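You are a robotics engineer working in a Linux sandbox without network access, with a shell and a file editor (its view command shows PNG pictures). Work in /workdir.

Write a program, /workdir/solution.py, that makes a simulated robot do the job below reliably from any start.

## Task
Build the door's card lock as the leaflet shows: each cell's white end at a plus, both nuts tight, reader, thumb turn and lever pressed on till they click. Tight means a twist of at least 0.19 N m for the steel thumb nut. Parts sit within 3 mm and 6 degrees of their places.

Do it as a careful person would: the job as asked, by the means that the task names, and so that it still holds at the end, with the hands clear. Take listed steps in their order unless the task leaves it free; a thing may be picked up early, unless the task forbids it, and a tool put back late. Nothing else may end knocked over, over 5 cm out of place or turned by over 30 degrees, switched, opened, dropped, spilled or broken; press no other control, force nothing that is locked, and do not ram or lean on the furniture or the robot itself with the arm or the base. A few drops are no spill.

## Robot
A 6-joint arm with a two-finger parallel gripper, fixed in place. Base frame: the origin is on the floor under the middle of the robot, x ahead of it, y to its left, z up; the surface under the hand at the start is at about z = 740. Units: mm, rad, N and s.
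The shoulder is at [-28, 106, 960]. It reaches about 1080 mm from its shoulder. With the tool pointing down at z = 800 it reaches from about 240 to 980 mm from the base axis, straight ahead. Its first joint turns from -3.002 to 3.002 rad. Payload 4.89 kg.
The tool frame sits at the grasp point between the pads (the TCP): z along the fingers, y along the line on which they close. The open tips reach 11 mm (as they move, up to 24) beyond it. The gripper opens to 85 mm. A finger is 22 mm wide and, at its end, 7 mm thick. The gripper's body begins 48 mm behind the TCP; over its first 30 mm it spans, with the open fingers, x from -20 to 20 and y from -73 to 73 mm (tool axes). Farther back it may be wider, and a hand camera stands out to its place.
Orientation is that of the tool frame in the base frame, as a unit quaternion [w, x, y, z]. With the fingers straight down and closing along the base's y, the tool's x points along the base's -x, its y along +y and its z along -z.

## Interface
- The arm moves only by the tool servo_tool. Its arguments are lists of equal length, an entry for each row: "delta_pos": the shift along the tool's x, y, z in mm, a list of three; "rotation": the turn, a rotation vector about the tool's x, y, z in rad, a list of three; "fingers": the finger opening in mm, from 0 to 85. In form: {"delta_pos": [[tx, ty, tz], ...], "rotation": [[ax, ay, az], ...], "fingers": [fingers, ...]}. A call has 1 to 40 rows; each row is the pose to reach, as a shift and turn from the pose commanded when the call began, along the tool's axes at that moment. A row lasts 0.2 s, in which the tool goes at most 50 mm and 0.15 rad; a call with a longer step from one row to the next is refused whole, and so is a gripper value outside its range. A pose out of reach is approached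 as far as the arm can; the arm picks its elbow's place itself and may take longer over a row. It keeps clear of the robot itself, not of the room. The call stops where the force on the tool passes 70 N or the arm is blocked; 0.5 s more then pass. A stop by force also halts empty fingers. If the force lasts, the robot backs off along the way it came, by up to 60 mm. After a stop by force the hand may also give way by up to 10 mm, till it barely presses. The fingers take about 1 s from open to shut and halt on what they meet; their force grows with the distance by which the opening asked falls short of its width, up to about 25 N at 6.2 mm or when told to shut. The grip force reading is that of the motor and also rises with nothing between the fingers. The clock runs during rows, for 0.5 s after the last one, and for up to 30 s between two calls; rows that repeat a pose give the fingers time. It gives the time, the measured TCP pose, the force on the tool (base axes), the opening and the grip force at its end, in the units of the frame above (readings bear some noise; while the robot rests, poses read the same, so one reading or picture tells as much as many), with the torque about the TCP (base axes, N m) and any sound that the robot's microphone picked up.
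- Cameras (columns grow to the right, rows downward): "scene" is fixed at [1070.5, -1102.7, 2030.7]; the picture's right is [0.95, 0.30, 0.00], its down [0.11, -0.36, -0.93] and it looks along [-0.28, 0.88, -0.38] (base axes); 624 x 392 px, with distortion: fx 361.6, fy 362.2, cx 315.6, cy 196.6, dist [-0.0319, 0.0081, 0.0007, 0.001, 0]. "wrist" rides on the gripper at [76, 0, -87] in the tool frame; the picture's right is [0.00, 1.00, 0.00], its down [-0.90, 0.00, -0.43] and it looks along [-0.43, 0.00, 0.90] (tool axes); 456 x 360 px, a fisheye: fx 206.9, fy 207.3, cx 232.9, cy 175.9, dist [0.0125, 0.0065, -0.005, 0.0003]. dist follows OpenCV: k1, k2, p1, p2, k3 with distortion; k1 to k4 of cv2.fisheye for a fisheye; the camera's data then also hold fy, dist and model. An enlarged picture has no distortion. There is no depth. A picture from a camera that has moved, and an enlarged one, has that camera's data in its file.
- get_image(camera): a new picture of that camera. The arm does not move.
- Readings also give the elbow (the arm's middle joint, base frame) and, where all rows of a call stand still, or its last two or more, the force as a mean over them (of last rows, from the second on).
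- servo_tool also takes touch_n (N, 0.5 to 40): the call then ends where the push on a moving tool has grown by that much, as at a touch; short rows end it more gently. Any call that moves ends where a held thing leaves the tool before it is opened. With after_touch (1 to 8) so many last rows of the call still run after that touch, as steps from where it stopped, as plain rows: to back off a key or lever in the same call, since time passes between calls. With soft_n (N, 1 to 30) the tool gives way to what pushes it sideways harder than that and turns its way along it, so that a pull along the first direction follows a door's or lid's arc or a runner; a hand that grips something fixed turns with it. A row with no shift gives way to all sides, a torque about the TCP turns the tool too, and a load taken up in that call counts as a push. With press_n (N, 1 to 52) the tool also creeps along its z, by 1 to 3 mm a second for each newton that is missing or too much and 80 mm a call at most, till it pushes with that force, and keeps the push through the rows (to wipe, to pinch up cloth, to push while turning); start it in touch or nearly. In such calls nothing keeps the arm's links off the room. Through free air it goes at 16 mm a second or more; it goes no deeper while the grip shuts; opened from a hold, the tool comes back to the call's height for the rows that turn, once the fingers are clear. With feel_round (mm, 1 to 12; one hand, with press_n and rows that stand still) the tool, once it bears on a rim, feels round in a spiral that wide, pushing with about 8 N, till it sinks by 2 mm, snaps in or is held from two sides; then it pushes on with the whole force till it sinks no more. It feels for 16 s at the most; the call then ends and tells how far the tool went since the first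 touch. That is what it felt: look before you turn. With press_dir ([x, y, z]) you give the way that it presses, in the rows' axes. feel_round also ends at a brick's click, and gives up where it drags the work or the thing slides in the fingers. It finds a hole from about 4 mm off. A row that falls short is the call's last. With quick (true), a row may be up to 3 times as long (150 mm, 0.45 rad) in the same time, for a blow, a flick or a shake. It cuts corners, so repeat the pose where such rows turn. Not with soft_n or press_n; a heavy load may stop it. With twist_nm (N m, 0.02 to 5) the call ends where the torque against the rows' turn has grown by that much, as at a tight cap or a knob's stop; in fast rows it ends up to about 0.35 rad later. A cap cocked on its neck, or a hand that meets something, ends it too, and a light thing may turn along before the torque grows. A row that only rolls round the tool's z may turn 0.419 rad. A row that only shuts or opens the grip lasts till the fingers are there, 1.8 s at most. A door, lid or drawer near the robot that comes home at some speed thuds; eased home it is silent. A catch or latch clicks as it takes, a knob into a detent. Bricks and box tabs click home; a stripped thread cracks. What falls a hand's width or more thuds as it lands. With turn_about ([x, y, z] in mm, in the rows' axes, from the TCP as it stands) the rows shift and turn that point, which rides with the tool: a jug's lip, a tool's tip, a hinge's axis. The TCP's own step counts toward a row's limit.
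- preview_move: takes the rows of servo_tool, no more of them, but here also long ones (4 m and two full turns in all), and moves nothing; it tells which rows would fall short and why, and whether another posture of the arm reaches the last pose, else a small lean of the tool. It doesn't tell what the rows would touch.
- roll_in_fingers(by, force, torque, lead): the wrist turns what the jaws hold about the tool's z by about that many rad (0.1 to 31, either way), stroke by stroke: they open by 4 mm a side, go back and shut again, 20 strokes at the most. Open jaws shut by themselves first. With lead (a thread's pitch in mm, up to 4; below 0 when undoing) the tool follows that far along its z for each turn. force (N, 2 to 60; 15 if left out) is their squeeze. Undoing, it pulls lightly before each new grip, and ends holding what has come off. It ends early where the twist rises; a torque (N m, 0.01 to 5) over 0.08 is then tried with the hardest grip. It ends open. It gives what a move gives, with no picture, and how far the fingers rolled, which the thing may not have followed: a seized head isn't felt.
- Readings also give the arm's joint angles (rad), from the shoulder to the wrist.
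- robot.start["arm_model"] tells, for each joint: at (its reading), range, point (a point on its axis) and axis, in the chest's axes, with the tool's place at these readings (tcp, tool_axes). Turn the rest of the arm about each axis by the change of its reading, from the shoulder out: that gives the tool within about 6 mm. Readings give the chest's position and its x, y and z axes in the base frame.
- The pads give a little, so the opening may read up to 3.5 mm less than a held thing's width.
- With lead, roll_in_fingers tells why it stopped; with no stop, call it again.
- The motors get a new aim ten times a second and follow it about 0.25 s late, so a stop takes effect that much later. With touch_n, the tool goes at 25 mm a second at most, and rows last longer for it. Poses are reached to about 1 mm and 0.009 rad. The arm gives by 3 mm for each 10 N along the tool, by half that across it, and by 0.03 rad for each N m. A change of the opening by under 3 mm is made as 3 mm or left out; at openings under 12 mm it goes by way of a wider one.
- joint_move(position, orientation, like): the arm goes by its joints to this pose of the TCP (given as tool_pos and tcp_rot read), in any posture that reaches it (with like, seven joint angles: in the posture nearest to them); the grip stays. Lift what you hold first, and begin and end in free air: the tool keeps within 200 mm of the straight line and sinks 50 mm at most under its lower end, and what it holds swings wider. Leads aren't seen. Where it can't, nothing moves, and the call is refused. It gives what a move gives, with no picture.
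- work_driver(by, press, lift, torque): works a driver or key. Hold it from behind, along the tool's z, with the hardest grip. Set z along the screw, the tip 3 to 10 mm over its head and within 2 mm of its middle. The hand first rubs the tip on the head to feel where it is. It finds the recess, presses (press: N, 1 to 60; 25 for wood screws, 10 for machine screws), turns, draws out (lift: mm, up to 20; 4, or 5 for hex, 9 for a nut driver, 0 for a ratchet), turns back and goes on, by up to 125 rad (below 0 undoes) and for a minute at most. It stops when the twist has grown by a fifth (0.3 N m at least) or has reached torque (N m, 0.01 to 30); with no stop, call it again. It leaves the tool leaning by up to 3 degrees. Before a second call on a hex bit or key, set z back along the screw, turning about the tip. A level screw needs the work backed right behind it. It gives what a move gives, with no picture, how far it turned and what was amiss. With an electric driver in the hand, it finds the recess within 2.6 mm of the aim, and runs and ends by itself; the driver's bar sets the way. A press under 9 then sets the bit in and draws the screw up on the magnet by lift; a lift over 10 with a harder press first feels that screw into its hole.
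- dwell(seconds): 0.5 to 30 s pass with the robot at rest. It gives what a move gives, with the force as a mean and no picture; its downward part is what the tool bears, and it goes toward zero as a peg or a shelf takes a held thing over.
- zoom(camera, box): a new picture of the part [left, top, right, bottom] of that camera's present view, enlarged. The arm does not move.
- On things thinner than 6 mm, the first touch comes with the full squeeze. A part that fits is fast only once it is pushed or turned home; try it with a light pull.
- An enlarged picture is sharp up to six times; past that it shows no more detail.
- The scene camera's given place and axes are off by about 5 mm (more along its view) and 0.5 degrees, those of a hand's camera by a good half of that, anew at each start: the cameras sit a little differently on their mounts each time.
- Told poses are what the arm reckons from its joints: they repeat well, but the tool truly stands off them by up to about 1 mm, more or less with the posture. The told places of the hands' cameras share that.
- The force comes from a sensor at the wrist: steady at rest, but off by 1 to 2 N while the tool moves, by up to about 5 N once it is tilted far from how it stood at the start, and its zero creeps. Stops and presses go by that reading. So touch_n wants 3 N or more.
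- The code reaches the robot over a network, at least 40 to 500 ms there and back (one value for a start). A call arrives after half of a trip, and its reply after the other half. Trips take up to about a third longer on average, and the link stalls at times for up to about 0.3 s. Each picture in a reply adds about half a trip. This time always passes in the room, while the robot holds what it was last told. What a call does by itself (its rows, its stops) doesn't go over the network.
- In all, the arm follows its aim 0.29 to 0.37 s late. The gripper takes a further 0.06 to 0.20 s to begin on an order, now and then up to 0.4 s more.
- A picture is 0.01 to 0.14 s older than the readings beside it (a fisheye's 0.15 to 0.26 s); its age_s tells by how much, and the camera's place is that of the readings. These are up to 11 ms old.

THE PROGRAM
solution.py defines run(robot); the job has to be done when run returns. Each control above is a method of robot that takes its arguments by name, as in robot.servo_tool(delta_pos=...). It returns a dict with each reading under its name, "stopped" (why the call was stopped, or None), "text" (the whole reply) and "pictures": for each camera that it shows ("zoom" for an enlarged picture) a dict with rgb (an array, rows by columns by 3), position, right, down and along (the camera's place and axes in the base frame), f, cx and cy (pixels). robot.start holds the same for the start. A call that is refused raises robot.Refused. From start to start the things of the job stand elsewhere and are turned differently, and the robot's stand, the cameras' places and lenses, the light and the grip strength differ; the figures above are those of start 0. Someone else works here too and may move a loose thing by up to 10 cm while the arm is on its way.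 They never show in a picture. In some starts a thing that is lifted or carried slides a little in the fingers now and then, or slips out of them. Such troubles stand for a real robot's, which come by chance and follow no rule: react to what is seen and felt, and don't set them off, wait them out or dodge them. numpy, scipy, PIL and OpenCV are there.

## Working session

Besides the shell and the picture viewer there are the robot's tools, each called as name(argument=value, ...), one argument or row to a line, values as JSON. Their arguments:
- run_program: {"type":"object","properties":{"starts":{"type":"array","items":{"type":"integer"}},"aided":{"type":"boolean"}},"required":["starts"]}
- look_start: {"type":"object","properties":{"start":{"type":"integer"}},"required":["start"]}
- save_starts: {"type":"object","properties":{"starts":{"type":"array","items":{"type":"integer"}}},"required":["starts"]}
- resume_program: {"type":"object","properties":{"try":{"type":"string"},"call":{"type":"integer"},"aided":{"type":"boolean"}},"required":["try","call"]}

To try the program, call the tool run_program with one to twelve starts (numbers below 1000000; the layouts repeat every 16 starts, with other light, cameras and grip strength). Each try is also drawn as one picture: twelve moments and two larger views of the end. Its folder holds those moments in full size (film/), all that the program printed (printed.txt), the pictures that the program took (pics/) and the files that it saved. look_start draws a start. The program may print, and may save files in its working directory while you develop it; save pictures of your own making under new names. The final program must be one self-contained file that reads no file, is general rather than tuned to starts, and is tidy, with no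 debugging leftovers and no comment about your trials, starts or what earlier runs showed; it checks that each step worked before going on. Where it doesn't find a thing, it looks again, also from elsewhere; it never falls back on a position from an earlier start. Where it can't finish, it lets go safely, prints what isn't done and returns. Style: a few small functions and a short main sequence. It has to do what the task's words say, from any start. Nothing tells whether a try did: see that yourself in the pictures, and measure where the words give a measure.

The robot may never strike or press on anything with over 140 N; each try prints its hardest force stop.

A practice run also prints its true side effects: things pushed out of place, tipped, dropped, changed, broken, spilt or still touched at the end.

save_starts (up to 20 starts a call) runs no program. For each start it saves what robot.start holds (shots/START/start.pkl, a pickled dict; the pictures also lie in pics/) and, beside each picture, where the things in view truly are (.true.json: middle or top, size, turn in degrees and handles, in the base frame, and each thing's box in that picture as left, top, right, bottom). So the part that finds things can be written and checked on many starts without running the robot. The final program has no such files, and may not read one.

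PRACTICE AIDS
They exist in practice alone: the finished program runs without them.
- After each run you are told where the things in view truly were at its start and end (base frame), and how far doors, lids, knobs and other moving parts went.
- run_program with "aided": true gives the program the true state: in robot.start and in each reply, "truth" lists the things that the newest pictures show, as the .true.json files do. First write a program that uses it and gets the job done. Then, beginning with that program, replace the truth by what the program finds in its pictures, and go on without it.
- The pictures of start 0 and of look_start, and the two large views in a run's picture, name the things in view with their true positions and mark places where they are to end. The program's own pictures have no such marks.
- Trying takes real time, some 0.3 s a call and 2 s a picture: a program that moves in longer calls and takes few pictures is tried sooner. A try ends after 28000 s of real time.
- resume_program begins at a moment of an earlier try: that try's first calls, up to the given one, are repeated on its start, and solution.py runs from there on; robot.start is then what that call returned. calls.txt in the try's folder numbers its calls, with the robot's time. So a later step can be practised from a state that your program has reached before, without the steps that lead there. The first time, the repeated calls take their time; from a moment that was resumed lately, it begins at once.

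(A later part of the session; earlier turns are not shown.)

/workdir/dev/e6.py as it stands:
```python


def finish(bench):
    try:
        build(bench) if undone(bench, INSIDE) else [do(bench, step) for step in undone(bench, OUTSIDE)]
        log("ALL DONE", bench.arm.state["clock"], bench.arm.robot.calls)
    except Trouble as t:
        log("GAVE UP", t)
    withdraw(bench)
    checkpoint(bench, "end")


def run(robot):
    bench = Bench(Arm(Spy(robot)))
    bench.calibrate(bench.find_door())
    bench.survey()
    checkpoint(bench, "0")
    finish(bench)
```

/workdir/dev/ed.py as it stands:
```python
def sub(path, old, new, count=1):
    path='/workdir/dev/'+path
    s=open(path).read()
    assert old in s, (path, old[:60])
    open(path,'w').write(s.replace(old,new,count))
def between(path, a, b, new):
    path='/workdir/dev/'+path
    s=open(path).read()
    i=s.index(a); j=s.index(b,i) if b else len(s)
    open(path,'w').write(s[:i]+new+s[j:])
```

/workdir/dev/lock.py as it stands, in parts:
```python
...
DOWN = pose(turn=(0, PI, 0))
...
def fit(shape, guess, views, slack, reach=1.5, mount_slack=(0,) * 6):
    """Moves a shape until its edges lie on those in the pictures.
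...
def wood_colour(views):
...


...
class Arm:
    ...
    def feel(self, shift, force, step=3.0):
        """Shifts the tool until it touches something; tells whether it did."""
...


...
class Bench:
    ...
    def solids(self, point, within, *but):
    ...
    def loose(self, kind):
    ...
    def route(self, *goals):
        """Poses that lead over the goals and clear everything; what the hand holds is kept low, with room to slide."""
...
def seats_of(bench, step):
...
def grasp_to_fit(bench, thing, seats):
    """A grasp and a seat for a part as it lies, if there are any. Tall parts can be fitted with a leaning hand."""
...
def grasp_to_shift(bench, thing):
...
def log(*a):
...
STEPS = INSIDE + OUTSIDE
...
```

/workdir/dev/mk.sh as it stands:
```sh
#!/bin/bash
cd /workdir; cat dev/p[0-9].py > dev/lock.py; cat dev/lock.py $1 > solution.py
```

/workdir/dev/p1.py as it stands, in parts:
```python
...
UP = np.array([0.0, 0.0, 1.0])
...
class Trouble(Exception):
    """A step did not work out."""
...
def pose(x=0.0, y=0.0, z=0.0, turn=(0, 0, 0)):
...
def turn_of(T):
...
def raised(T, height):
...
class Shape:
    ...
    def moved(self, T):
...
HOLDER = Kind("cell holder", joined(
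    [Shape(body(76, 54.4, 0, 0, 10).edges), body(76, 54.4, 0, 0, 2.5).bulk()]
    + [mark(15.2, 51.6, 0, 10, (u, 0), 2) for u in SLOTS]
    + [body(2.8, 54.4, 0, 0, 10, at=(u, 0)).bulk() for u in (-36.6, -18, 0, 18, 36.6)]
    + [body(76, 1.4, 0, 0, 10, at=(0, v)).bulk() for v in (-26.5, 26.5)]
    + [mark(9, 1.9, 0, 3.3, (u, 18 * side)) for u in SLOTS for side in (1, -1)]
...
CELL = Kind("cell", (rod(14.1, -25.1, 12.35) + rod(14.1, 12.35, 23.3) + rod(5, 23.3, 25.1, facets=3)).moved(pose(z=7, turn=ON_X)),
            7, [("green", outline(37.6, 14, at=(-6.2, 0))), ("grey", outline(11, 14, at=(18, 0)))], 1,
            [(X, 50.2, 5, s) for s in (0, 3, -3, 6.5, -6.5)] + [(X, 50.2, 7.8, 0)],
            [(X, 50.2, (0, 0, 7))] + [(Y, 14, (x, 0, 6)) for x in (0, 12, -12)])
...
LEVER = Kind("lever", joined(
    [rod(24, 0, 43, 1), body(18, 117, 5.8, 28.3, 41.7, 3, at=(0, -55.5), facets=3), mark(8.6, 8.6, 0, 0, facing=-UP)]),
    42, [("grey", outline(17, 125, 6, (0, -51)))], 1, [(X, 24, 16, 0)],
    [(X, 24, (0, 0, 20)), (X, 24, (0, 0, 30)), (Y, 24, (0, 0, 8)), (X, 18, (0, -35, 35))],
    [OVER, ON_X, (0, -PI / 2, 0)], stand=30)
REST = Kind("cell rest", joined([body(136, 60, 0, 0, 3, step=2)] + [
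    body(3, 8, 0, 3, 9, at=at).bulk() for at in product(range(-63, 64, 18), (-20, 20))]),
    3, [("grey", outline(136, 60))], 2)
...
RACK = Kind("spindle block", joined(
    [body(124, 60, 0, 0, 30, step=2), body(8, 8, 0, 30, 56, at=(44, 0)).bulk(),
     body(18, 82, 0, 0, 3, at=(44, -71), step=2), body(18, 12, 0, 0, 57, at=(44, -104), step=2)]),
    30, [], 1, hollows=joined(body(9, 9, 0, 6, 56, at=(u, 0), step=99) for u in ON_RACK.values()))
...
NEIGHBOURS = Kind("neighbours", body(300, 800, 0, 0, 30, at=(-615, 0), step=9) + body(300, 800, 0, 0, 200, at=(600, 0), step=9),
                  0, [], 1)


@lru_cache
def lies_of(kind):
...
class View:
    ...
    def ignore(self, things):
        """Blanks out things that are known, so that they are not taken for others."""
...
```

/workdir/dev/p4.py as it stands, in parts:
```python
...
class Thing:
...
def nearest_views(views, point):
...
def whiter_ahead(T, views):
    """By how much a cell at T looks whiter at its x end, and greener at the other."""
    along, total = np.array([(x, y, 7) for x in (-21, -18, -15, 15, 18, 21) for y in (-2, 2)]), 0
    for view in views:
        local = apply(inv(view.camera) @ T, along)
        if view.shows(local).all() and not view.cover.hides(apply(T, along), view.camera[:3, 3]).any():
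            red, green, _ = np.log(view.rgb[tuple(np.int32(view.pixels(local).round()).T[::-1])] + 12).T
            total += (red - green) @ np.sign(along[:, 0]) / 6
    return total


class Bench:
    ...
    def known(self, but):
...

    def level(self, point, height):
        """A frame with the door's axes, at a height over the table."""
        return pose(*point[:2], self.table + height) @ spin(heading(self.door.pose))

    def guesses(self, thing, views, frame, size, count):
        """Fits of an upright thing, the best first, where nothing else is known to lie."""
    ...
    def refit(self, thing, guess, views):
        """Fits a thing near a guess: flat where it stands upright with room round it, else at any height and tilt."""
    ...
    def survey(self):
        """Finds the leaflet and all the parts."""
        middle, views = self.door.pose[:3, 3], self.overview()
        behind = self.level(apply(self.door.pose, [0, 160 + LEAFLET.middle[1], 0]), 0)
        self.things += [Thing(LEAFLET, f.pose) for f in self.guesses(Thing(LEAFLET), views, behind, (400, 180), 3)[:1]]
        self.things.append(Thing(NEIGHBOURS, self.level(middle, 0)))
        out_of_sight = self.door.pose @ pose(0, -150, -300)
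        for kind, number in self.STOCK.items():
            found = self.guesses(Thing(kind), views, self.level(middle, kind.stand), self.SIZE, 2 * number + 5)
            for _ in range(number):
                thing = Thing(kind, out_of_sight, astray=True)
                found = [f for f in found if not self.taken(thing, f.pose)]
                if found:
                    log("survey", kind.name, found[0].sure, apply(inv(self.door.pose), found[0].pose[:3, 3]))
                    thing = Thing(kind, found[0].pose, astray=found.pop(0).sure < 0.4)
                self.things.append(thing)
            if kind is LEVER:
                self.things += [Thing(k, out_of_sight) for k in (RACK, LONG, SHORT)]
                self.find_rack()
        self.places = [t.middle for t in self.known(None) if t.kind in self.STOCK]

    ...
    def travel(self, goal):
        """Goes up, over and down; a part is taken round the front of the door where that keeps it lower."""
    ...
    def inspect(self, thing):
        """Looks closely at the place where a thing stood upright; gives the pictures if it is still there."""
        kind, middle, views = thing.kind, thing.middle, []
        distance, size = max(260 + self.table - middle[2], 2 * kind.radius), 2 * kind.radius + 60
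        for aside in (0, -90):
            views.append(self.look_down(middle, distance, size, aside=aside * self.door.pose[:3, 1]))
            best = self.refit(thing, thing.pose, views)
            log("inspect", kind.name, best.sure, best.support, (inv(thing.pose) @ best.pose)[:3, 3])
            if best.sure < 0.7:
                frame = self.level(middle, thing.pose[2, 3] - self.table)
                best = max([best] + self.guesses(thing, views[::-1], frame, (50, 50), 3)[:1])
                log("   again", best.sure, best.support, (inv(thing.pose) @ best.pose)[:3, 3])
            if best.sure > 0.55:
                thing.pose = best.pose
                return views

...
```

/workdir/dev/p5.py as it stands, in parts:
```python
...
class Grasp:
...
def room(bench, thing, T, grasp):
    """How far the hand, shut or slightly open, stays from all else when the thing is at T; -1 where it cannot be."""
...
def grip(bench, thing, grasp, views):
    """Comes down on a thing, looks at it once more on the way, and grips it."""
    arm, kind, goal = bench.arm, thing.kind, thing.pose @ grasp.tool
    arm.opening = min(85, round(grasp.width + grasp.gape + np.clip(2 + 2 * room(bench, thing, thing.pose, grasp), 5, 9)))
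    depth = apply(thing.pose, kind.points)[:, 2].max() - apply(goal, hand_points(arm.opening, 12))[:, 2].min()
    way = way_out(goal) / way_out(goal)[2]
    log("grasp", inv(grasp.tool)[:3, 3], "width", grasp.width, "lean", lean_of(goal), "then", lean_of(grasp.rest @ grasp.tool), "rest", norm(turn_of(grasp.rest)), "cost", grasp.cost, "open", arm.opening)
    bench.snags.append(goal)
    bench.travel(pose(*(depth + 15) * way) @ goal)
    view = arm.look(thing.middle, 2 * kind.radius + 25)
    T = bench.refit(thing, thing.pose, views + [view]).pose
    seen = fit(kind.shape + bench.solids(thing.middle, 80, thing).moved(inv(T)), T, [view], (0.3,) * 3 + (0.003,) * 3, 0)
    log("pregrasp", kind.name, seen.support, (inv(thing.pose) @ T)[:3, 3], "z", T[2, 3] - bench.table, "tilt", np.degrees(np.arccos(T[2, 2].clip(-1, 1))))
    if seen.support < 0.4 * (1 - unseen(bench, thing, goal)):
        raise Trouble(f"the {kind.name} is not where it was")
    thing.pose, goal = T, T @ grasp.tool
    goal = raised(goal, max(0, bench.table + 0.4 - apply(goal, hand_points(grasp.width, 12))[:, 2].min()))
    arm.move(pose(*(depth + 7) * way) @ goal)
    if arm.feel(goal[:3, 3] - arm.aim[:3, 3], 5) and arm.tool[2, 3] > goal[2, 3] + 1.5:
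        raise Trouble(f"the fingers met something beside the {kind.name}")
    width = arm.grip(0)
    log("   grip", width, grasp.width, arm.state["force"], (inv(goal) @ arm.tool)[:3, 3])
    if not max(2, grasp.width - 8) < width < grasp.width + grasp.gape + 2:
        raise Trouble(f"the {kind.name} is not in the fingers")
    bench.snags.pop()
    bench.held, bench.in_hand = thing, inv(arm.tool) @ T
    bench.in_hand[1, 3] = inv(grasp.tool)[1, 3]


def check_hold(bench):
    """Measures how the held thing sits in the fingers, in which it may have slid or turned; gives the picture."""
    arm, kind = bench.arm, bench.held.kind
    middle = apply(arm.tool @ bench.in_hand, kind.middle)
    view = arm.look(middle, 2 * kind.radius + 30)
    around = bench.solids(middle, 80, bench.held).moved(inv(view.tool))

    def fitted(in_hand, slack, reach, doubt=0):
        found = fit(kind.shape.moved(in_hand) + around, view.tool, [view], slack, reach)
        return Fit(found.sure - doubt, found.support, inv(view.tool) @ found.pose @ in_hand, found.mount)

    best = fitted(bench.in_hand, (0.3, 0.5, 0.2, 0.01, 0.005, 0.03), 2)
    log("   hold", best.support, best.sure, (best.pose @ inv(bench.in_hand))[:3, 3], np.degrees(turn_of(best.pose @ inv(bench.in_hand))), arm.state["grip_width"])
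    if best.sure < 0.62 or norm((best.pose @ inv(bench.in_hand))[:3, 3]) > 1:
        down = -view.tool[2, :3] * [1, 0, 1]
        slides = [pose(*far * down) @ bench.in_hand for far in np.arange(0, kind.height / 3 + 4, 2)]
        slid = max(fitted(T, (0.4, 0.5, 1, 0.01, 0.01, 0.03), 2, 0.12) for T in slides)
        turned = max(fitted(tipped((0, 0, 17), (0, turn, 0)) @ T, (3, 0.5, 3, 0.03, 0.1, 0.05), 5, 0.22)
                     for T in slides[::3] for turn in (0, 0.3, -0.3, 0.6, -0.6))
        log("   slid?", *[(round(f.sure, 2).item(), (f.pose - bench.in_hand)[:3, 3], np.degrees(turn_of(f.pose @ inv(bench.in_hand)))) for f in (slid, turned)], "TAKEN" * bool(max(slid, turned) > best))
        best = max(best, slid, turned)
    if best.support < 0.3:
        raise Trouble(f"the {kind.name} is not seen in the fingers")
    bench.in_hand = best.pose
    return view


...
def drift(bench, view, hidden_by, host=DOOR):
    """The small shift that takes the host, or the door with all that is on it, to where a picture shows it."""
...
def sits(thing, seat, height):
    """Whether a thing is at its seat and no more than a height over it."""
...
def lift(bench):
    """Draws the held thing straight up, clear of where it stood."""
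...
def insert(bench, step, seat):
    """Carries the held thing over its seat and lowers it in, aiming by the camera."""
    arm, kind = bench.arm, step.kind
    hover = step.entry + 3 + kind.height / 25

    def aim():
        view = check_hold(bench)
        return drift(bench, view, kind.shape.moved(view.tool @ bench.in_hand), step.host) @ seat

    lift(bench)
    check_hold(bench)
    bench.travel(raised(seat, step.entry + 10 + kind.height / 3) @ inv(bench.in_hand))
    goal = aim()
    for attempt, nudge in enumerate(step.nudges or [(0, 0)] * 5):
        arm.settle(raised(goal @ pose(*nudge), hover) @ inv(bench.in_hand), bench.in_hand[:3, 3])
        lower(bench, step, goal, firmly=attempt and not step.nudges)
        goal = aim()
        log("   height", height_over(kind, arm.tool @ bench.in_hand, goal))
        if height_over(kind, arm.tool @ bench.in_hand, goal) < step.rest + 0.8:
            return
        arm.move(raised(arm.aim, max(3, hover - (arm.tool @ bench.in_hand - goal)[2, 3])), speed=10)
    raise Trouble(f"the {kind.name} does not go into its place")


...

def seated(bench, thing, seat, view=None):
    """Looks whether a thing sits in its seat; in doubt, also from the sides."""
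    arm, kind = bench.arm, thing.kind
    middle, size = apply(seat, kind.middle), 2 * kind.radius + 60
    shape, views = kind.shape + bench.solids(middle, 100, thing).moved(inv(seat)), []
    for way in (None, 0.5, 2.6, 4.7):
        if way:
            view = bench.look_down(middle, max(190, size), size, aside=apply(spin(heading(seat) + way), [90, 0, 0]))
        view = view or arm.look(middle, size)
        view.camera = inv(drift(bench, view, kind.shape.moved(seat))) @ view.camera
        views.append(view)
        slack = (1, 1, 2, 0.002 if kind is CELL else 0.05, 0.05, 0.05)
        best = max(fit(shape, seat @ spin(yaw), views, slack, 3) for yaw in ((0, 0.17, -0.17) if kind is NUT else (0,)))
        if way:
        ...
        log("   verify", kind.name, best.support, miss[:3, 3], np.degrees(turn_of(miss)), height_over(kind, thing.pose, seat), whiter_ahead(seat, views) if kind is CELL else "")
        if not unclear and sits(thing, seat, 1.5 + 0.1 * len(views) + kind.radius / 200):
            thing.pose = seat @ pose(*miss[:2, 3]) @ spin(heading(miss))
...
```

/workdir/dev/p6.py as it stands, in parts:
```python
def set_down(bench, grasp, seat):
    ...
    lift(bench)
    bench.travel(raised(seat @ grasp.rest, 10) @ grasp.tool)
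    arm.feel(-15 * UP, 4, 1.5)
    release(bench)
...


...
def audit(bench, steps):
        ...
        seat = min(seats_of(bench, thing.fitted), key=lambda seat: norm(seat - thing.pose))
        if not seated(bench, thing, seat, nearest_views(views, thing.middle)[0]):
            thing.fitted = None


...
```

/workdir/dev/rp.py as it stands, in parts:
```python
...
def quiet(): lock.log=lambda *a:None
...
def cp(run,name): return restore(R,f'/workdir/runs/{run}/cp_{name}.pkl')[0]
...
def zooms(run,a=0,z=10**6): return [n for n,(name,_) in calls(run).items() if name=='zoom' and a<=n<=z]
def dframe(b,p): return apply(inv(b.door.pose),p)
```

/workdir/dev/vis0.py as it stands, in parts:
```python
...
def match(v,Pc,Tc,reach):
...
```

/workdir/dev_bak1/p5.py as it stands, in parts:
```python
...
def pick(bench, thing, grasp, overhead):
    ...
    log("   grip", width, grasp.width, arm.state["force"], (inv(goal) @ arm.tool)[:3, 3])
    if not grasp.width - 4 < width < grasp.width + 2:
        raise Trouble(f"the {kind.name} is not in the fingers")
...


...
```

```bash
cd /workdir && for d in runs/038*; do grep -v resid $d/log.txt | awk -v d=${d##*start} '/^pregrasp/{k=$2" "$3} /^   hold/{h=$0} /TAKEN/{print d,k,"|",h; print "      ",$0; getline; getline a; getline b; print "        next:",a,b}' ; done | sed 's/array//g; s/  */ /g' | cut -c1-230
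```

```text
48 long spindle | hold 0.58 0.30 [ 0. 0. -0.01] [0.34 0.01 0.02] 8.10
 slid? (0.56, ([-2. , -0.1 , 20.63]), ([-0.05, -1.04, -0.25])) (0.69, ([ 1. , -0.31, 13.8 ]), ([0.05, 2.83, 0.46])) TAKEN
 next: drift 0.96 [ 0.22 -0.01 -0.04] 0.01 miss [ 0.3 0.07 36.26] [-0. 0.02 0.12] [-0.3, 0.8, 0.3] 199.90
48 clutch motor | hold 0.59 0.55 [0.84 0.25 0.26] [-0.04 0.11 -0.06] 40.00
 slid? (0.65, ([ 0.24, -0.08, 2.39]), ([-0.05, 0.34, 1.48])) (0.69, ([-1.17, 0.51, 4.52]), ([-0.47, 1.22, -0.28])) TAKEN
 next: miss [-0.45 -0.1 10.34] [ 0.01 -0. -0.01] [-0.3, 0.2, 0.2] 339.20 miss [-0.24 -0.17 5.54] [ 0.01 -0. -0.01] [0.2, 0.0, 0.7] 341.10
48 circuit board | hold 0.62 0.58 [0.97 0.07 0.27] [ 0.12 0.31 -0.18] 16.00
 slid? (0.76, ([0.29, 0.1 , 2.41]), ([-0.06, 0.18, -0.3 ])) (0.66, ([0.34, 0.1 , 2.33]), ([-0.1 , 0.23, -0.3 ])) TAKEN
 next: miss [-0.6 -0.2 10.84] [-0.21 0.15 0.16] [0.3, 0.1, 0.9] 510.40 miss [-0.29 0.14 0.04] [-0.1 0.1 0.16] [0.4, -0.2, 2.6] 513.00
56 cell 0.76 | hold 0.33 0.24 [0.16 0.37 0.08] [-0.01 0.04 -1.4 ] 50.40
 slid? (0.74, ([ 0.01, -0.04, 3.52]), ([-0.02, 0.01, -0.22])) (0.65, ([-3.43, -0.02, 2.56]), ([ -0.16, -29.71, -0.17])) TAKEN
 next: miss [ 0.4 -0.09 10.01] [ 0.1 -0.16 -0.01] [0.3, -0.6, 0.4] 769.20 miss [-0.09 -0.01 -0.69] [ 0.1 -0.16 -0.01] [-0.2, -0.7, 0.3] 771.80
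56 lever 0.88 | hold 0.53 0.44 [ 0.05 -0.21 0.06] [-0.14 -0.05 0.58] 24.10
 slid? (0.51, ([-0.07, -0.06, 1.58]), ([-0.11, -0.18, 0.4 ])) (0.58, ([-1.44, -0.23, 0.72]), ([ 0.36, -4.46, 0.04])) TAKEN
 next: miss [ 0.19 -0.05 22.08] [ 0.36 -0.11 0.19] [-0.3, -0.6, -0.7] 1561.70 miss [ 0.09 -0.2 0.38] [ 0.25 -0.07 0.19] [-0.8, -0.6, 1.0] 1565.90
65 clutch motor | hold 0.67 0.60 [ 0.08 -0.21 0.11] [ 0.2 -0.07 -0.02] 40.00
 slid? (0.67, ([-1.3 , 0.05, 1.46]), ([ 0.17, -1.16, 0.06])) (0.54, ([-1.47, 0. , 1.62]), ([ 0.36, -1.37, 0.18])) TAKEN
 next: drift 0.76 [ 0.09 -0. -0.08] -0.02 miss [ 0.14 -0.35 10.6 ] [ 0.24 -0.13 -0.02] [0.6, -0.5, 0.0] 299.50
65 cell holder | hold 0.31 0.27 [0.13 0.63 0.05] [-0.29 0.04 -0. ] 54.40
 slid? (0.63, ([-0.32, -0.03, 4.19]), ([-0.12, -0.34, 0.04])) (0.6, ([-0.27, -0.03, 4.1 ]), ([-0.16, -0.47, 0.03])) TAKEN
 next: miss [-0.35 0.12 10.53] [ 0.08 -0.28 -0.16] [0.5, 0.1, 0.3] 506.80 miss [-0.28 0.18 6.12] [ 0. -0.03 0. ] [-0.1, 0.0, 0.2] 508.80
65 cell holder | hold 0.44 0.40 [-0.05 0.09 -0.02] [-0.04 -0.01 0.81] 54.40
 slid? (0.28, ([ 0.18, 0.19, -0.63]), ([-0.24, 0.38, -0.41])) (0.62, ([ 0.83, -0.01, -0.14]), ([ 0.11, 4.49, -0.04])) TAKEN
 next: height 7.83 miss [-0.03 0.22 10.69] [ 0.06 0.07 -0.01] [0.3, -0.3, -0.3] 527.50
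65 cell 0.88 | hold 0.65 0.60 [0.05 0.05 0.08] [-0. 0. -0.68] 50.40
 slid? (0.74, ([-0.47, -0.05, 0.77]), ([-0.06, -0.38, -0.66])) (0.65, ([-4.83, -0.61, 3.74]), ([ 0.85, -17.09, -0.23])) TAKEN
 next: height 1.35 drift 0.82 [-0.31 0.1 -0.08] -0.04
66 clutch motor | hold 0.65 0.56 [ 1.07 -0.21 0.42] [0.14 0.33 0.05] 40.10
 slid? (0.82, ([-0.35, 0.01, 2.2 ]), ([-0.03, -0.59, -0.01])) (0.72, ([-0.18, 0.06, 1.96]), ([-0.15, -0.6 , -0.09])) TAKEN
 next: height 0.06 drift 0.80 [ 0.03 -0.12 -0.04] -0.02
66 thumb nut | hold 0.68 0.65 [1.51 0.02 0.6 ] [-0.03 0.21 0.37] 24.90
 slid? (0.84, ([-0.12, 0.02, 3.31]), ([-0.13, -0.08, 0.76])) (0.74, ([0.16, 0.06, 2.98]), ([-0.26, 0.17, 0.9 ])) TAKEN
 next: height 6.41 rolled [-0.24 -0.46 2.89] : 18.326 strokes: 7
69 lock cover | hold 0.23 0.20 [0.45 0.01 0.06] [-0.09 -0.12 1.57] 66.00
 slid? (0.77, ([0.42, 0.11, 7.12]), ([0.07, 0.87, 0. ])) (0.67, ([0.43, 0.07, 7.14]), ([0.18, 0.94, 0.01])) TAKEN
 next: miss [ 0.74 -0.03 32.31] [-0.21 -0.03 0.04] [-0.3, -0.4, -2.5] 1201.70 miss [ 0.58 0.17 15.91] [-0.13 -0.24 0.04] [0.2, 0.0, -2.5] 1205.20
69 lever 0.89 | hold 0.56 0.54 [ 0.15 -0.13 0.11] [-0.14 -0.13 0.39] 24.10
 slid? (0.59, ([-1.19, -0.05, 1.1 ]), ([-0. , -1.31, 0.16])) (0.55, ([-2.25, -0.18, 1.8 ]), ([ 0.23, -1.77, 0.05])) TAKEN
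 next: slid? (0.08, ([ 3.58, -0.08, 15.72]), ([ 0.07, -0.02, -0.04])) (0.49, ([-15.3 , 0.11, 0.28]), ([ -0.02, -42.84, 0.14])) TAKEN drift 0.77 [ 0. -0.19 0.26] 0.01
69 lever 0.88 | hold 0.73 0.54 [0.05 0.08 0.1 ] [ 0.01 -0.16 -0.07] 24.10
 slid? (0.59, ([0.08, 0.07, 0.63]), ([-0.01, -0.16, -0.06])) (0.52, ([-1.34, -0.17, 2.34]), ([ 0.32, 1.18, -0.05])) TAKEN
 next: miss [ 0.27 -0.38 22.36] [-0.22 0.07 -0.28] [0.1, 1.0, -0.4] 2071.60 miss [ 0.34 -0.16 0.76] [-0.22 0.07 -0.28] [0.1, 0.3, 0.2] 2075.70
71 short spindle | hold 0.69 0.54 [-0.08 0.68 -0.03] [0.24 0.02 0.15] 5.90
 slid? (0.74, ([-0.42, 0.61, 17.36]), ([-0.4 , -0.4 , 0.19])) (0.64, ([-0.46, 0.62, 17.33]), ([-0.42, -0.51, 0.25])) TAKEN
 next: drift 0.94 [ 0.04 -0.03 -0.43] 0.02 miss [-0.01 -0.21 36.07] [-0.1 -0.2 0.05] [-0.7, 0.1, 0.0] 245.60
71 short spindle | hold 0.81 0.62 [-0.26 -0.03 -0.14] [ 0.15 -0.06 -0.51] 5.90
 slid? (0.64, ([-0.02, -0.19, 0.26]), ([ 0.11, 0.12, -0.45])) (0.55, ([-0.13, 0.03, -4.3 ]), ([ 0.08, -3.09, -1.02])) TAKEN
 next: height 0.83 drift 0.95 [ 0.02 0.17 -0.14] 0.03
71 cell 0.87 | hold 0.76 0.72 [1.26 0.29 0.49] [-0.34 0.32 -0.26] 50.40
 slid? (0.87, ([-0.2 , -0.03, 2.89]), ([ 0.08, -0.11, -0.42])) (0.77, ([-2.1 , -0.07, 2.77]), ([ 0.18, -15.23, -0.32])) TAKEN
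 next: miss [ 0.73 0.14 10.12] [-0.09 -0.05 -0.01] [-0.7, 0.0, 0.4] 867.50 miss [ 1.13 0.14 -0.28] [-0.09 -0.05 -0.01] [-0.8, 0.6, 0.6] 870.30
71 card reader | hold 0.25 0.19 [-0.01 0.07 0.05] [-0.02 -0.02 0.36] 56.10
 slid? (0.8, ([-0.16, -0.01, 5.08]), ([ 0.05, -0.17, 0.13])) (0.7, ([-0.31, -0.03, 5.23]), ([ 0.12, -0.39, 0.15])) TAKEN
 next: miss [0.42 0.18 6.09] [-0. -0.34 0.23] [-1.0, 0.3, 0.0] 1539.00 miss [-0.64 0.55 2.09] [-0.08 -0.42 0.23] [-0.3, 0.5, 0.0] 1540.80
75 clutch motor | hold 0.65 0.61 [0.11 0.21 0.06] [-0.07 -0.1 -0.85] 40.00
 slid? (0.53, ([-0.26, 0.22, 0.34]), ([-0.02, -0.41, -0.83])) (0.61, ([-1.3 , -0.16, 1.85]), ([ 0.22, 1.16, -0.74])) TAKEN
 next: miss [-0.32 0.38 10.92] [-0.18 0.19 0.02] [0.0, -0.2, -1.6] 345.70 miss [ 1.24 -0.63 3.33] [-0.2 -0.06 -0.23] [1.9, -2.1, -2.4] 348.00
```

```bash
cd /workdir && grep -v resid runs/038_start75/log.txt | grep -n "cell holder" | head -20; grep -v resid runs/038_start75/log.txt | sed -n '/verify cell holder/,$p' | grep -B14 -A42 -m1 "not seated" | cut -c1-200
```

```text
5:survey cell holder 0.77 [-242.17 -130.02  -49.89]
108:inspect cell holder 0.95 0.96 [-2.37  0.3   0.1 ]
110:pregrasp cell holder 0.91 [-0.15 -0.17  0.18] z 0.32 tilt 0.09
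121:   verify cell holder 0.93 [ 0.44 -0.04  0.32] [-0.43 -0.3   0.14] 0.73 
122:TRUTH cell holder [-0.8  0.2  0.5] yaw -180 tilt 0
219:   verify cell holder 0.76 [-0.08  0.96  1.69] [-2.36 -0.44  0.16] 3.10 
221:   verify cell holder 0.79 [-0.08  0.65  1.27] [-1.68 -0.55  0.29] 2.43 
223:   verify cell holder 0.78 [-0.18  0.55  1.03] [-2.2  -0.36  0.21] 2.31 
225:   verify cell holder 0.75 [-0.21  0.53  1.03] [-2.38 -0.26  0.2 ] 2.32 
226:TROUBLE not seated cell holder call 263
247:inspect cell holder 0.60 0.62 [-0.98 -0.84 -3.08]
250:   verify cell holder 0.75 [-0.33  0.18  2.11] [ 0.46  0.58 -0.  ] 2.71 
252:   verify cell holder 0.69 [-0.63  0.28  0.19] [-0.01 -0.02  0.05] 0.21 
253:TRUTH cell holder [-0.  -0.5  0.5] yaw -180 tilt 0
257:   verify cell holder 0.70 [-0.27  1.05  1.84] [-2.28 -0.66  0.22] 3.36 
259:   verify cell holder 0.75 [-0.36  0.68  1.11] [-2.66 -0.56  0.2 ] 2.74 
261:   verify cell holder 0.75 [-0.41  0.67  1.17] [-2.56 -0.28  0.14] 2.56 
263:   verify cell holder 0.70 [-0.39  0.64  1.11] [-2.66 -0.42  0.19] 2.64 
264:TROUBLE not seated cell holder call 282
285:inspect cell holder 0.61 0.62 [-0.22 -1.2  -1.23]
   verify cell 0.62 [ 0.1  -0.88  0.15] [0.   0.47 0.17] 0.35 0.88
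   drift 0.62 [ 0.36 -0.03  0.17] -0.01
   verify cell 0.75 [ 0.26 -0.84  0.02] [ 0.   -0.01 -0.31] 0.02 2.22
TRUTH cell [1.2 0.2 0.4] yaw 0 tilt 5
cpu 224.91 5199.12
CHECKPOINT 10 call 251
   drift 0.73 [ 0.47  0.02 -0.11] 0.01
   verify cell holder 0.76 [-0.08  0.96  1.69] [-2.36 -0.44  0.16] 3.10 
   drift 0.74 [ 0.35 -0.09  0.1 ] 0.01
   verify cell holder 0.79 [-0.08  0.65  1.27] [-1.68 -0.55  0.29] 2.43 
   drift 0.78 [ 0.48 -0.14 -0.09] -0.06
   verify cell holder 0.78 [-0.18  0.55  1.03] [-2.2  -0.36  0.21] 2.31 
   drift 0.82 [ 0.23 -0.22 -0.24] -0.00
   verify cell holder 0.75 [-0.21  0.53  1.03] [-2.38 -0.26  0.2 ] 2.32 
TROUBLE not seated cell holder call 263
   drift 0.83 [ 0.1  -0.08 -0.01] 0.04
   verify long spindle 0.88 [ 0.35  0.   -0.21] [-0.1   0.12 -1.62] -0.19 
   drift 0.86 [0.16 0.06 0.3 ] 0.01
   verify short spindle 0.87 [ 0.34  0.12 -0.42] [-0.13  0.08 -1.68] -0.40 
   drift 0.88 [ 0.02 -0.02  0.03] 0.01
   verify spring cassette 0.84 [-0.01  0.7  -0.11] [ 0.61 -0.48 -0.02] 0.18 
   drift 0.76 [-0.01  0.03 -0.05] 0.01
   verify circuit board 0.94 [ 0.42 -0.06 -0.89] [ 0.78 -0.59  0.15] -0.33 
   drift 0.89 [-0.1  -0.09  0.1 ] 0.01
   verify clutch motor 0.98 [-0.43  0.3  -0.36] [0.64 1.   0.3 ] 0.06 
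   drift 0.75 [-0.01 -0.04 -0.07] -0.02
   verify cell 0.91 [-0.07 -0.35 -0.61] [ 0.   -1.56 -0.05] 0.09 1.65
   drift 0.77 [-0.12  0.   -0.06] -0.01
   verify cell 0.94 [ 0.07 -0.55  1.2 ] [ 0.    1.83 -0.06] 2.01 1.21
   drift 0.61 [ 0.08 -0.21 -0.09] -0.02
   verify cell 0.87 [ 0.99 -0.68 -1.05] [ 0.    2.78 -0.24] 0.22 2.50
   drift 0.82 [-0.04 -0.02 -0.05] -0.01
   verify cell 0.91 [ 0.22  0.31 -0.36] [-0.   -1.65 -0.14] 0.36 1.62
   drift 0.86 [-0.01 -0.   -0.02] -0.01
   verify cell 0.96 [ 0.14 -0.69  0.79] [ 0.    1.58 -0.44] 1.50 1.12
inspect cell holder 0.60 0.62 [-0.98 -0.84 -3.08]
   again 0.60 0.62 [-0.98 -0.84 -3.08]
   drift 0.76 [ 0.16 -0.1  -0.07] -0.01
   verify cell holder 0.75 [-0.33  0.18  2.11] [ 0.46  0.58 -0.  ] 2.71 
   drift 0.72 [ 0.12  0.21 -0.08] -0.00
   verify cell holder 0.69 [-0.63  0.28  0.19] [-0.01 -0.02  0.05] 0.21 
TRUTH cell holder [-0.  -0.5  0.5] yaw -180 tilt 0
cpu 268.61 5427.54
CHECKPOINT 5 call 270
   drift 0.81 [ 0.18 -0.02  0.01] -0.02
   verify cell holder 0.70 [-0.27  1.05  1.84] [-2.28 -0.66  0.22] 3.36 
   drift 0.78 [ 0.01  0.1  -0.15] 0.03
   verify cell holder 0.75 [-0.36  0.68  1.11] [-2.66 -0.56  0.2 ] 2.74 
   drift 0.73 [-0.04 -0.08 -0.05] -0.09
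   verify cell holder 0.75 [-0.41  0.67  1.17] [-2.56 -0.28  0.14] 2.56 
   drift 0.73 [ 0.02 -0.23 -0.11] -0.00
   verify cell holder 0.70 [-0.39  0.64  1.11] [-2.66 -0.42  0.19] 2.64 
TROUBLE not seated cell holder call 282
   drift 0.87 [ 0.05 -0.    0.1 ] 0.05
   verify long spindle 0.87 [ 0.3   0.   -0.44] [-0.19  0.24 -1.73] -0.41 
   drift 0.90 [ 0.   -0.01  0.35] 0.03
   verify short spindle 0.89 [ 0.34  0.14 -0.39] [-0.11  0.06 -1.47] -0.38 
```

```bash
cd /workdir/dev && python - <<'EOF'
from ed import *
sub('p4.py','''    def level(self, point, height):''','''    def mask(self, thing, views):
        """Blanks out the known things in pictures, lest their edges are taken for this thing's."""
        for view in views:
            view.ignore(t for t in self.known(thing) if t.kind not in (NEIGHBOURS, BEDS.get(thing.kind)))

    def level(self, point, height):''')
sub('p4.py','''        for view in views:
            view.ignore(t for t in self.known(thing) if t.kind is not NEIGHBOURS and (thing.kind, t.kind) != (CELL, HOLDER))
''','''        self.mask(thing, views)
''')
sub('p4.py','''            found = self.guesses(Thing(kind), views, self.level(middle, kind.stand), self.SIZE, 2 * number + 5)
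''','''            self.mask(Thing(kind), views)
            found = self.guesses(Thing(kind), views, self.level(middle, kind.stand), self.SIZE, 2 * number + 5)
''')
sub('p4.py','''            best = self.refit(thing, thing.pose, views)
            log("inspect"''','''            self.mask(thing, views[-1:])
            best = self.refit(thing, thing.pose, views)
            log("inspect"''')
sub('p1.py','''                  0, [], 1)

''','''                  0, [], 1)
BEDS = {CELL: HOLDER, LEVER: RACK}  # things whose edges run close beside those of what lies in them

''')
EOF
cd ..; dev/mk.sh dev/e6.py; cd dev; cat > t29.py <<'EOF'
"""survey offline with the current code"""
from rp import *
for run in sys.argv[1:]:
    b=cp(run,0); old=[t for t in b.things]
    z=zooms(run,0,60); H=[view(run,n,b).camera[2,3]-b.table for n in z]
    k=next(k for k in range(len(z)-8) if min(H[k:k+8])>330)
    ov=[view(run,n,b) for n in z[k:k+8]]
    b.things=b.things[:1]; b.overview=lambda:ov; b.locate=lambda t:None
    if b.wood[2]==5.0: b.wood=wood_colour(ov)
    was=[float(l.split('[')[0].split()[-1]) for l in open(f'/workdir/runs/{run}/log.txt') if l.startswith('survey')]
    out=[]; lock.log=lambda *a:out.append((a[1],a[2],a[3]))
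    t0=time.time(); b.survey()
    s=[]
    for (n,sure,p),w in zip(out,was):
        d=min(norm((dframe(b,t.pose[:3,3])-p)[:2]) for t in old if t.kind.name==n)
        s.append(f'{n.split()[-1]} {w:.2f}>{sure:.2f}'+(f' NEW{p[:2].round()}' if d>8 else ''))
    print(run,'%.0fs'%(time.time()-t0),' '.join(s),flush=True)
EOF
OMP_NUM_THREADS=1 python t29.py 038_start73 038_start48 038_start56 038_start58 038_start66 038_start69
```

```text
038_start73 78s cover 0.86>0.86 reader 0.91>0.91 holder 0.83>0.83 rest 0.75>0.75 lever 0.76>0.76 cassette 0.92>0.92 board 0.94>0.94 motor 0.92>0.75 NEW[402. -42.] bush 0.83>0.83 nut 0.99>0.99 nut 0.92>0.92 turn 0.77>0.77 cell 0.91>0.91 cell 0.87>0.87 cell 0.85>0.85 cell 0.87>0.90
038_start48 76s cover 0.74>0.74 reader 0.97>0.97 holder 0.94>0.94 rest 0.79>0.79 lever 0.57>0.57 cassette 0.95>0.95 board 0.94>0.94 motor 0.82>0.82 bush 0.91>0.91 nut 0.82>0.82 nut 0.79>0.79 turn 0.62>0.62 cell 0.95>0.95 cell 0.89>0.89 cell 0.87>0.87 cell 0.85>0.69
038_start56 74s cover 0.97>0.97 reader 0.88>0.88 holder 0.79>0.79 rest 0.79>0.79 lever 0.64>0.64 NEW[350. -98.] cassette 0.88>0.88 board 0.95>0.95 motor 0.76>0.76 bush 1.00>1.00 nut 0.80>0.80 nut 0.85>0.85 turn 0.65>0.65 cell 0.92>0.92 cell 0.88>0.88 cell 0.81>0.71 cell 0.73>0.69
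038_start58 81s cover 0.93>0.93 reader 0.96>0.96 holder 0.75>0.75 rest 0.93>0.93 lever 0.54>0.54 cassette 0.89>0.89 board 0.96>0.96 motor 0.83>0.76 bush 0.88>0.88 nut 0.99>0.99 nut 0.81>0.81 turn 0.57>0.57 cell 0.79>0.79 cell 0.80>0.80 cell 0.81>0.75 cell 0.75>0.69
038_start66 82s cover 1.00>1.00 reader 0.99>0.99 holder 0.84>0.84 rest 0.88>0.88 lever 0.76>0.76 cassette 0.87>0.87 board 0.94>0.94 motor 0.86>0.86 bush 0.83>0.83 nut 0.99>0.99 nut 0.78>0.78 turn 0.64>0.64 cell 0.89>0.89 cell 0.85>0.80 cell 0.78>0.78 cell 0.77>0.77
038_start69 79s cover 0.91>0.91 reader 0.85>0.85 holder 0.59>0.59 rest 0.96>0.96 lever 0.69>0.69 cassette 0.90>0.90 board 0.89>0.89 motor 0.76>0.76 bush 1.00>1.00 nut 0.81>0.81 nut 0.79>0.79 turn 0.58>0.58 cell 0.82>0.82 cell 0.77>0.77 cell 0.68>0.68 cell 0.65>0.65
```

```bash
cd /workdir/dev && python - <<'EOF'
from ed import *
sub('p4.py','if t.kind not in (NEIGHBOURS, BEDS.get(thing.kind)))','if t.kind not in (NEIGHBOURS, *BEDS.get(thing.kind, ())))')
sub('p1.py','BEDS = {CELL: HOLDER, LEVER: RACK}','BEDS = {CELL: (HOLDER, REST), LEVER: (RACK,)}')
sub('p5.py','max(2, grasp.width - 8) < width','grasp.width - 4 < width')
sub('p5.py','''                     for T in slides[::3] for turn in (0, 0.3, -0.3, 0.6, -0.6))''','''                     for T in slides[::3] for turn in ((0,) if kind is CELL else (0, 0.3, -0.3, 0.6, -0.6)))''')
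between('p5.py','    hover = step.entry + 3 + kind.height / 25','    for attempt, nudge in','''    hover, as_gripped = step.entry + 3 + kind.height / 25, bench.in_hand

    def check():
        view = check_hold(bench)
        grasp = Grasp(0, inv(bench.in_hand), round(arm.state["grip_width"]), np.eye(4))
        if norm(turn_of(as_gripped @ grasp.tool)) > 0.15 and room(bench, bench.held, raised(seat, 4.5), grasp) < 1:
            raise Trouble(f"the {kind.name} has turned in the fingers")
        return view

    def aim():
        view = check()
        return drift(bench, view, kind.shape.moved(view.tool @ bench.in_hand), step.host) @ seat

    lift(bench)
    check()
    bench.travel(raised(seat, step.entry + 10 + kind.height / 3) @ inv(bench.in_hand))
    goal = aim()
''')
sub('p5.py','def seated(bench, thing, seat, view=None):','def seated(bench, thing, seat, view=None, leeway=1.5):')
sub('p5.py','sits(thing, seat, 1.5 + 0.1 * len(views)','sits(thing, seat, leeway + 0.1 * len(views)')
sub('p6.py','nearest_views(views, thing.middle)[0]):','nearest_views(views, thing.middle)[0], leeway=3):')
sub('p6.py','''    bench.travel(raised(seat @ grasp.rest, 10) @ grasp.tool)
    arm.feel(-15 * UP, 4, 1.5)''','''    hover = 8 + thing.kind.height / 4
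    bench.travel(raised(seat @ grasp.rest, hover) @ grasp.tool)
    arm.feel(-(hover + 5) * UP, 4, 1.5)''')
EOF
cd ..; dev/mk.sh dev/e6.py; for d in runs/038*; do echo $d $(grep -E "^cpu" $d/log.txt | tail -1) $(grep -c "^examine" $d/log.txt) $(grep -c "   again" $d/log.txt); done; grep -h "^inspect" runs/038*/log.txt | python -c "
import sys,re,collections,numpy as np
d=collections.defaultdict(list)
for l in sys.stdin:
    m=re.match(r'inspect (.*?) (\d\.\d\d) ',l); d[m[1]].append(float(m[2]))
for k,v in d.items(): print(k,len(v),np.sort(v)[:6])"; grep -v resid runs/038_start58/log.txt | grep -B14 -A12 "not where" | cut -c1-200
```

```text
runs/038_start48 cpu 399.78 6603.46 2 2
runs/038_start54 cpu 452.09 6600.63 3 4
runs/038_start56 cpu 447.70 6560.77 2 6
runs/038_start58 cpu 480.15 6840.32 5 4
runs/038_start65 cpu 574.36 7107.45 7 6
runs/038_start66 cpu 564.45 7044.15 5 3
runs/038_start67 cpu 363.68 6224.36 1 7
runs/038_start68 cpu 348.34 6195.06 1 4
runs/038_start69 cpu 743.64 7464.19 7 5
runs/038_start71 cpu 503.33 6757.38 5 8
runs/038_start73 cpu 685.87 7387.05 36 10
runs/038_start75 cpu 454.05 6797.15 1 4
lever 23 [0.04 0.04 0.46 0.48 0.68 0.68]
long spindle 12 [0.65 0.71 0.81 0.81 0.82 0.9 ]
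short spindle 12 [0.68 0.69 0.7  0.7  0.7  0.73]
clutch motor 13 [0.3  0.49 0.8  0.83 0.86 0.87]
spring cassette 13 [0.07 0.09 0.62 0.62 0.64 0.67]
cell holder 14 [0.6  0.61 0.93 0.93 0.94 0.95]
circuit board 12 [0.84 0.87 0.89 0.9  0.9  0.9 ]
cell 48 [0.59 0.61 0.63 0.63 0.63 0.63]
lock cover 12 [0.81 0.97 0.98 0.98 1.   1.  ]
thumb nut 24 [0.88 0.93 0.95 0.98 0.98 0.99]
nylon bush 12 [0.99 0.99 0.99 0.99 0.99 0.99]
card reader 12 [1. 1. 1. 1. 1. 1.]
thumb turn 13 [0.18 0.25 0.28 0.63 0.64 0.65]
   hold 0.88 0.83 [-0.05  0.09  0.02] [ 0.11 -0.02 -0.01] 50.40
   drift 0.78 [-0.04  0.77 -0.03] 0.14
   height 2.34
   drift 0.76 [-0.41  0.2  -0.16] 0.02
   verify cell 0.90 [-0.08  0.75  1.33] [-0.    1.55  0.14] 2.01 0.83
   drift 0.73 [-0.23  0.29  0.1 ] 0.04
   verify cell 0.87 [0.16 0.22 0.1 ] [0.   0.93 0.19] 0.51 2.06
TRUTH cell [-0.1 -0.2 -0.2] yaw 0 tilt 9
cpu 252.79 5253.54
CHECKPOINT 9 call 256
inspect cell 0.71 0.77 [-0.38 -0.    0.01]
SHIFT cell [-258.28  -75.45  -50.05]
grasp [12. -0. 24.] width 50.20 lean 0.52 then 0.52 rest 0.00 cost 6.03 open 59
pregrasp cell 0.10 [-0.03  0.02  0.21] z 0.27 tilt 0.08
TROUBLE the cell is not where it was call 261
CHECKPOINT trouble261 call 261
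   truth [([-119.0, 1.0, 3.0], 90, 1), ([-83.0, -0.0, 3.0], 90, 9), ([-242.0, 131.0, -43.0], -76, 50), ([-101.0, 0.0, 3.0], -89, 171)]
examine cell 0.00 [486.99 917.38 807.68] door [-343.98  178.12   17.73] tilt 0.96
leads [array([-242.,  131.,  -44.])]
examine cell 0.76 [525.59 812.64 747.73] door [-242.62  131.36  -42.2 ] tilt 0.00
SHIFT cell [-307.31 -110.48  -50.06]
grasp [12.15  0.   26.36] width 14 lean 0.65 then 0.65 rest 0.00 cost 6.69 open 19
pregrasp cell 0.91 [ 0.03 -0.09 -0.25] z 0.10 tilt 0.11
   grip 14.10 14 [-0.9, 0.3, 0.3] [-0.11  0.4  -0.02]
examine cell 0.73 [308.29 686.72 746.5 ] door [-307.23 -111.34  -43.46] tilt 0.71
grasp [ 3.   -0.   25.94] width 50.20 lean 0.00 then 0.00 rest 0.00 cost 0.30 open 59
pregrasp cell 0.73 [-0.04 -0.02 -0.03] z 0.06 tilt 0.04
```

```bash
cd /workdir/dev && cat > t31.py <<'EOF'
from rp import *
import cProfile,pstats
quiet()
run='038_start68'
def survey():
    b=cp(run,0); z=zooms(run,0,60); H=[view(run,n,b).camera[2,3]-b.table for n in z]
    k=next(k for k in range(len(z)-8) if min(H[k:k+8])>330)
    ov=[view(run,n,b) for n in z[k:k+8]]
    b.things=b.things[:1]; b.overview=lambda:ov; b.locate=lambda t:None; b.survey()
def step():
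    b=cp(run,9); end=cp(run,10).arm.robot.calls; z=zooms(run,b.arm.robot.calls,end); V=[view(run,n,b) for n in z]
    st=STEPS[9]; th=b.loose(CELL)[0]; seat=seats_of(b,st)[0]
    T={}
    def tm(n,f):
        t=time.process_time(); r=f(); T[n]=round(time.process_time()-t,2); return r
    tm('grasp',lambda:grasp_to_fit(b,th,[seat])); tm('refit',lambda:b.refit(th,th.pose,V[:1]))
    tm('route',lambda:b.route(raised(seat,50)@DOWN)); tm('drift',lambda:drift(b,V[-2],CELL.shape.moved(seat)))
    tm('seated',lambda:fit(CELL.shape+b.solids(seat[:3,3],100,th).moved(inv(seat)),seat,V[-1:],(1,1,2,.002,.05,.05),3))
    tm('mask',lambda:b.mask(th,V[:1]))
    tm('shiftgrasp',lambda:grasp_to_shift(b,th))
    print(T)
for f in (survey,step):
    p=cProfile.Profile(); p.runcall(f); s=pstats.Stats(p); s.sort_stats('tottime'); s.print_stats(10)
EOF
OMP_NUM_THREADS=1 python t31.py | grep -v "^$" | cut -c1-150
```

```text
         3000696 function calls (3000661 primitive calls) in 77.735 seconds
   Ordered by: internal time
   List reduced from 370 to 10 due to restriction <10>
   ncalls  tottime  percall  cumtime  percall filename:lineno(function)
      527   34.372    0.065   34.372    0.065 {matchTemplate}
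   127829    7.019    0.000    7.019    0.000 {method 'reduce' of 'numpy.ufunc' objects}
    36275    6.703    0.000   10.579    0.000 /workdir/dev/lock.py:110(spans)
    14536    2.888    0.000    2.919    0.000 /workdir/dev/lock.py:375(lens_pixels)
    21530    2.301    0.000    2.328    0.000 /workdir/dev/lock.py:42(apply)
   602462    2.165    0.000    2.165    0.000 {built-in method builtins.round}
     1261    2.093    0.002    4.389    0.003 /workdir/dev/lock.py:348(nearest_edges)
       13    1.684    0.130   10.900    0.838 /workdir/dev/lock.py:458(plan_view)
     5356    1.652    0.000    1.652    0.000 {remap}
   602297    1.334    0.000    1.334    0.000 {circle}
{'grasp': 0.08, 'refit': 0.01, 'route': 2.1, 'drift': 1.55, 'seated': 0.15, 'mask': 0.12, 'shiftgrasp': 6.28}
         757195 function calls (757193 primitive calls) in 11.082 seconds
   Ordered by: internal time
   List reduced from 331 to 10 due to restriction <10>
   ncalls  tottime  percall  cumtime  percall filename:lineno(function)
     1283    2.603    0.002    3.398    0.003 /workdir/dev/lock.py:110(spans)
    29404    2.410    0.000    2.410    0.000 {method 'reduce' of 'numpy.ufunc' objects}
      362    1.456    0.004    2.879    0.008 /workdir/dev/lock.py:137(distance)
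    15644    0.631    0.000    0.641    0.000 /workdir/dev/lock.py:42(apply)
    12807    0.405    0.000    0.538    0.000 /workdir/dev/lock.py:31(pose)
     1632    0.258    0.000    1.630    0.001 /workdir/dev/lock.py:1078(resting)
     1646    0.211    0.000    0.699    0.000 /workdir/dev/lock.py:46(turn_of)
       11    0.163    0.015    0.163    0.015 {imread}
```

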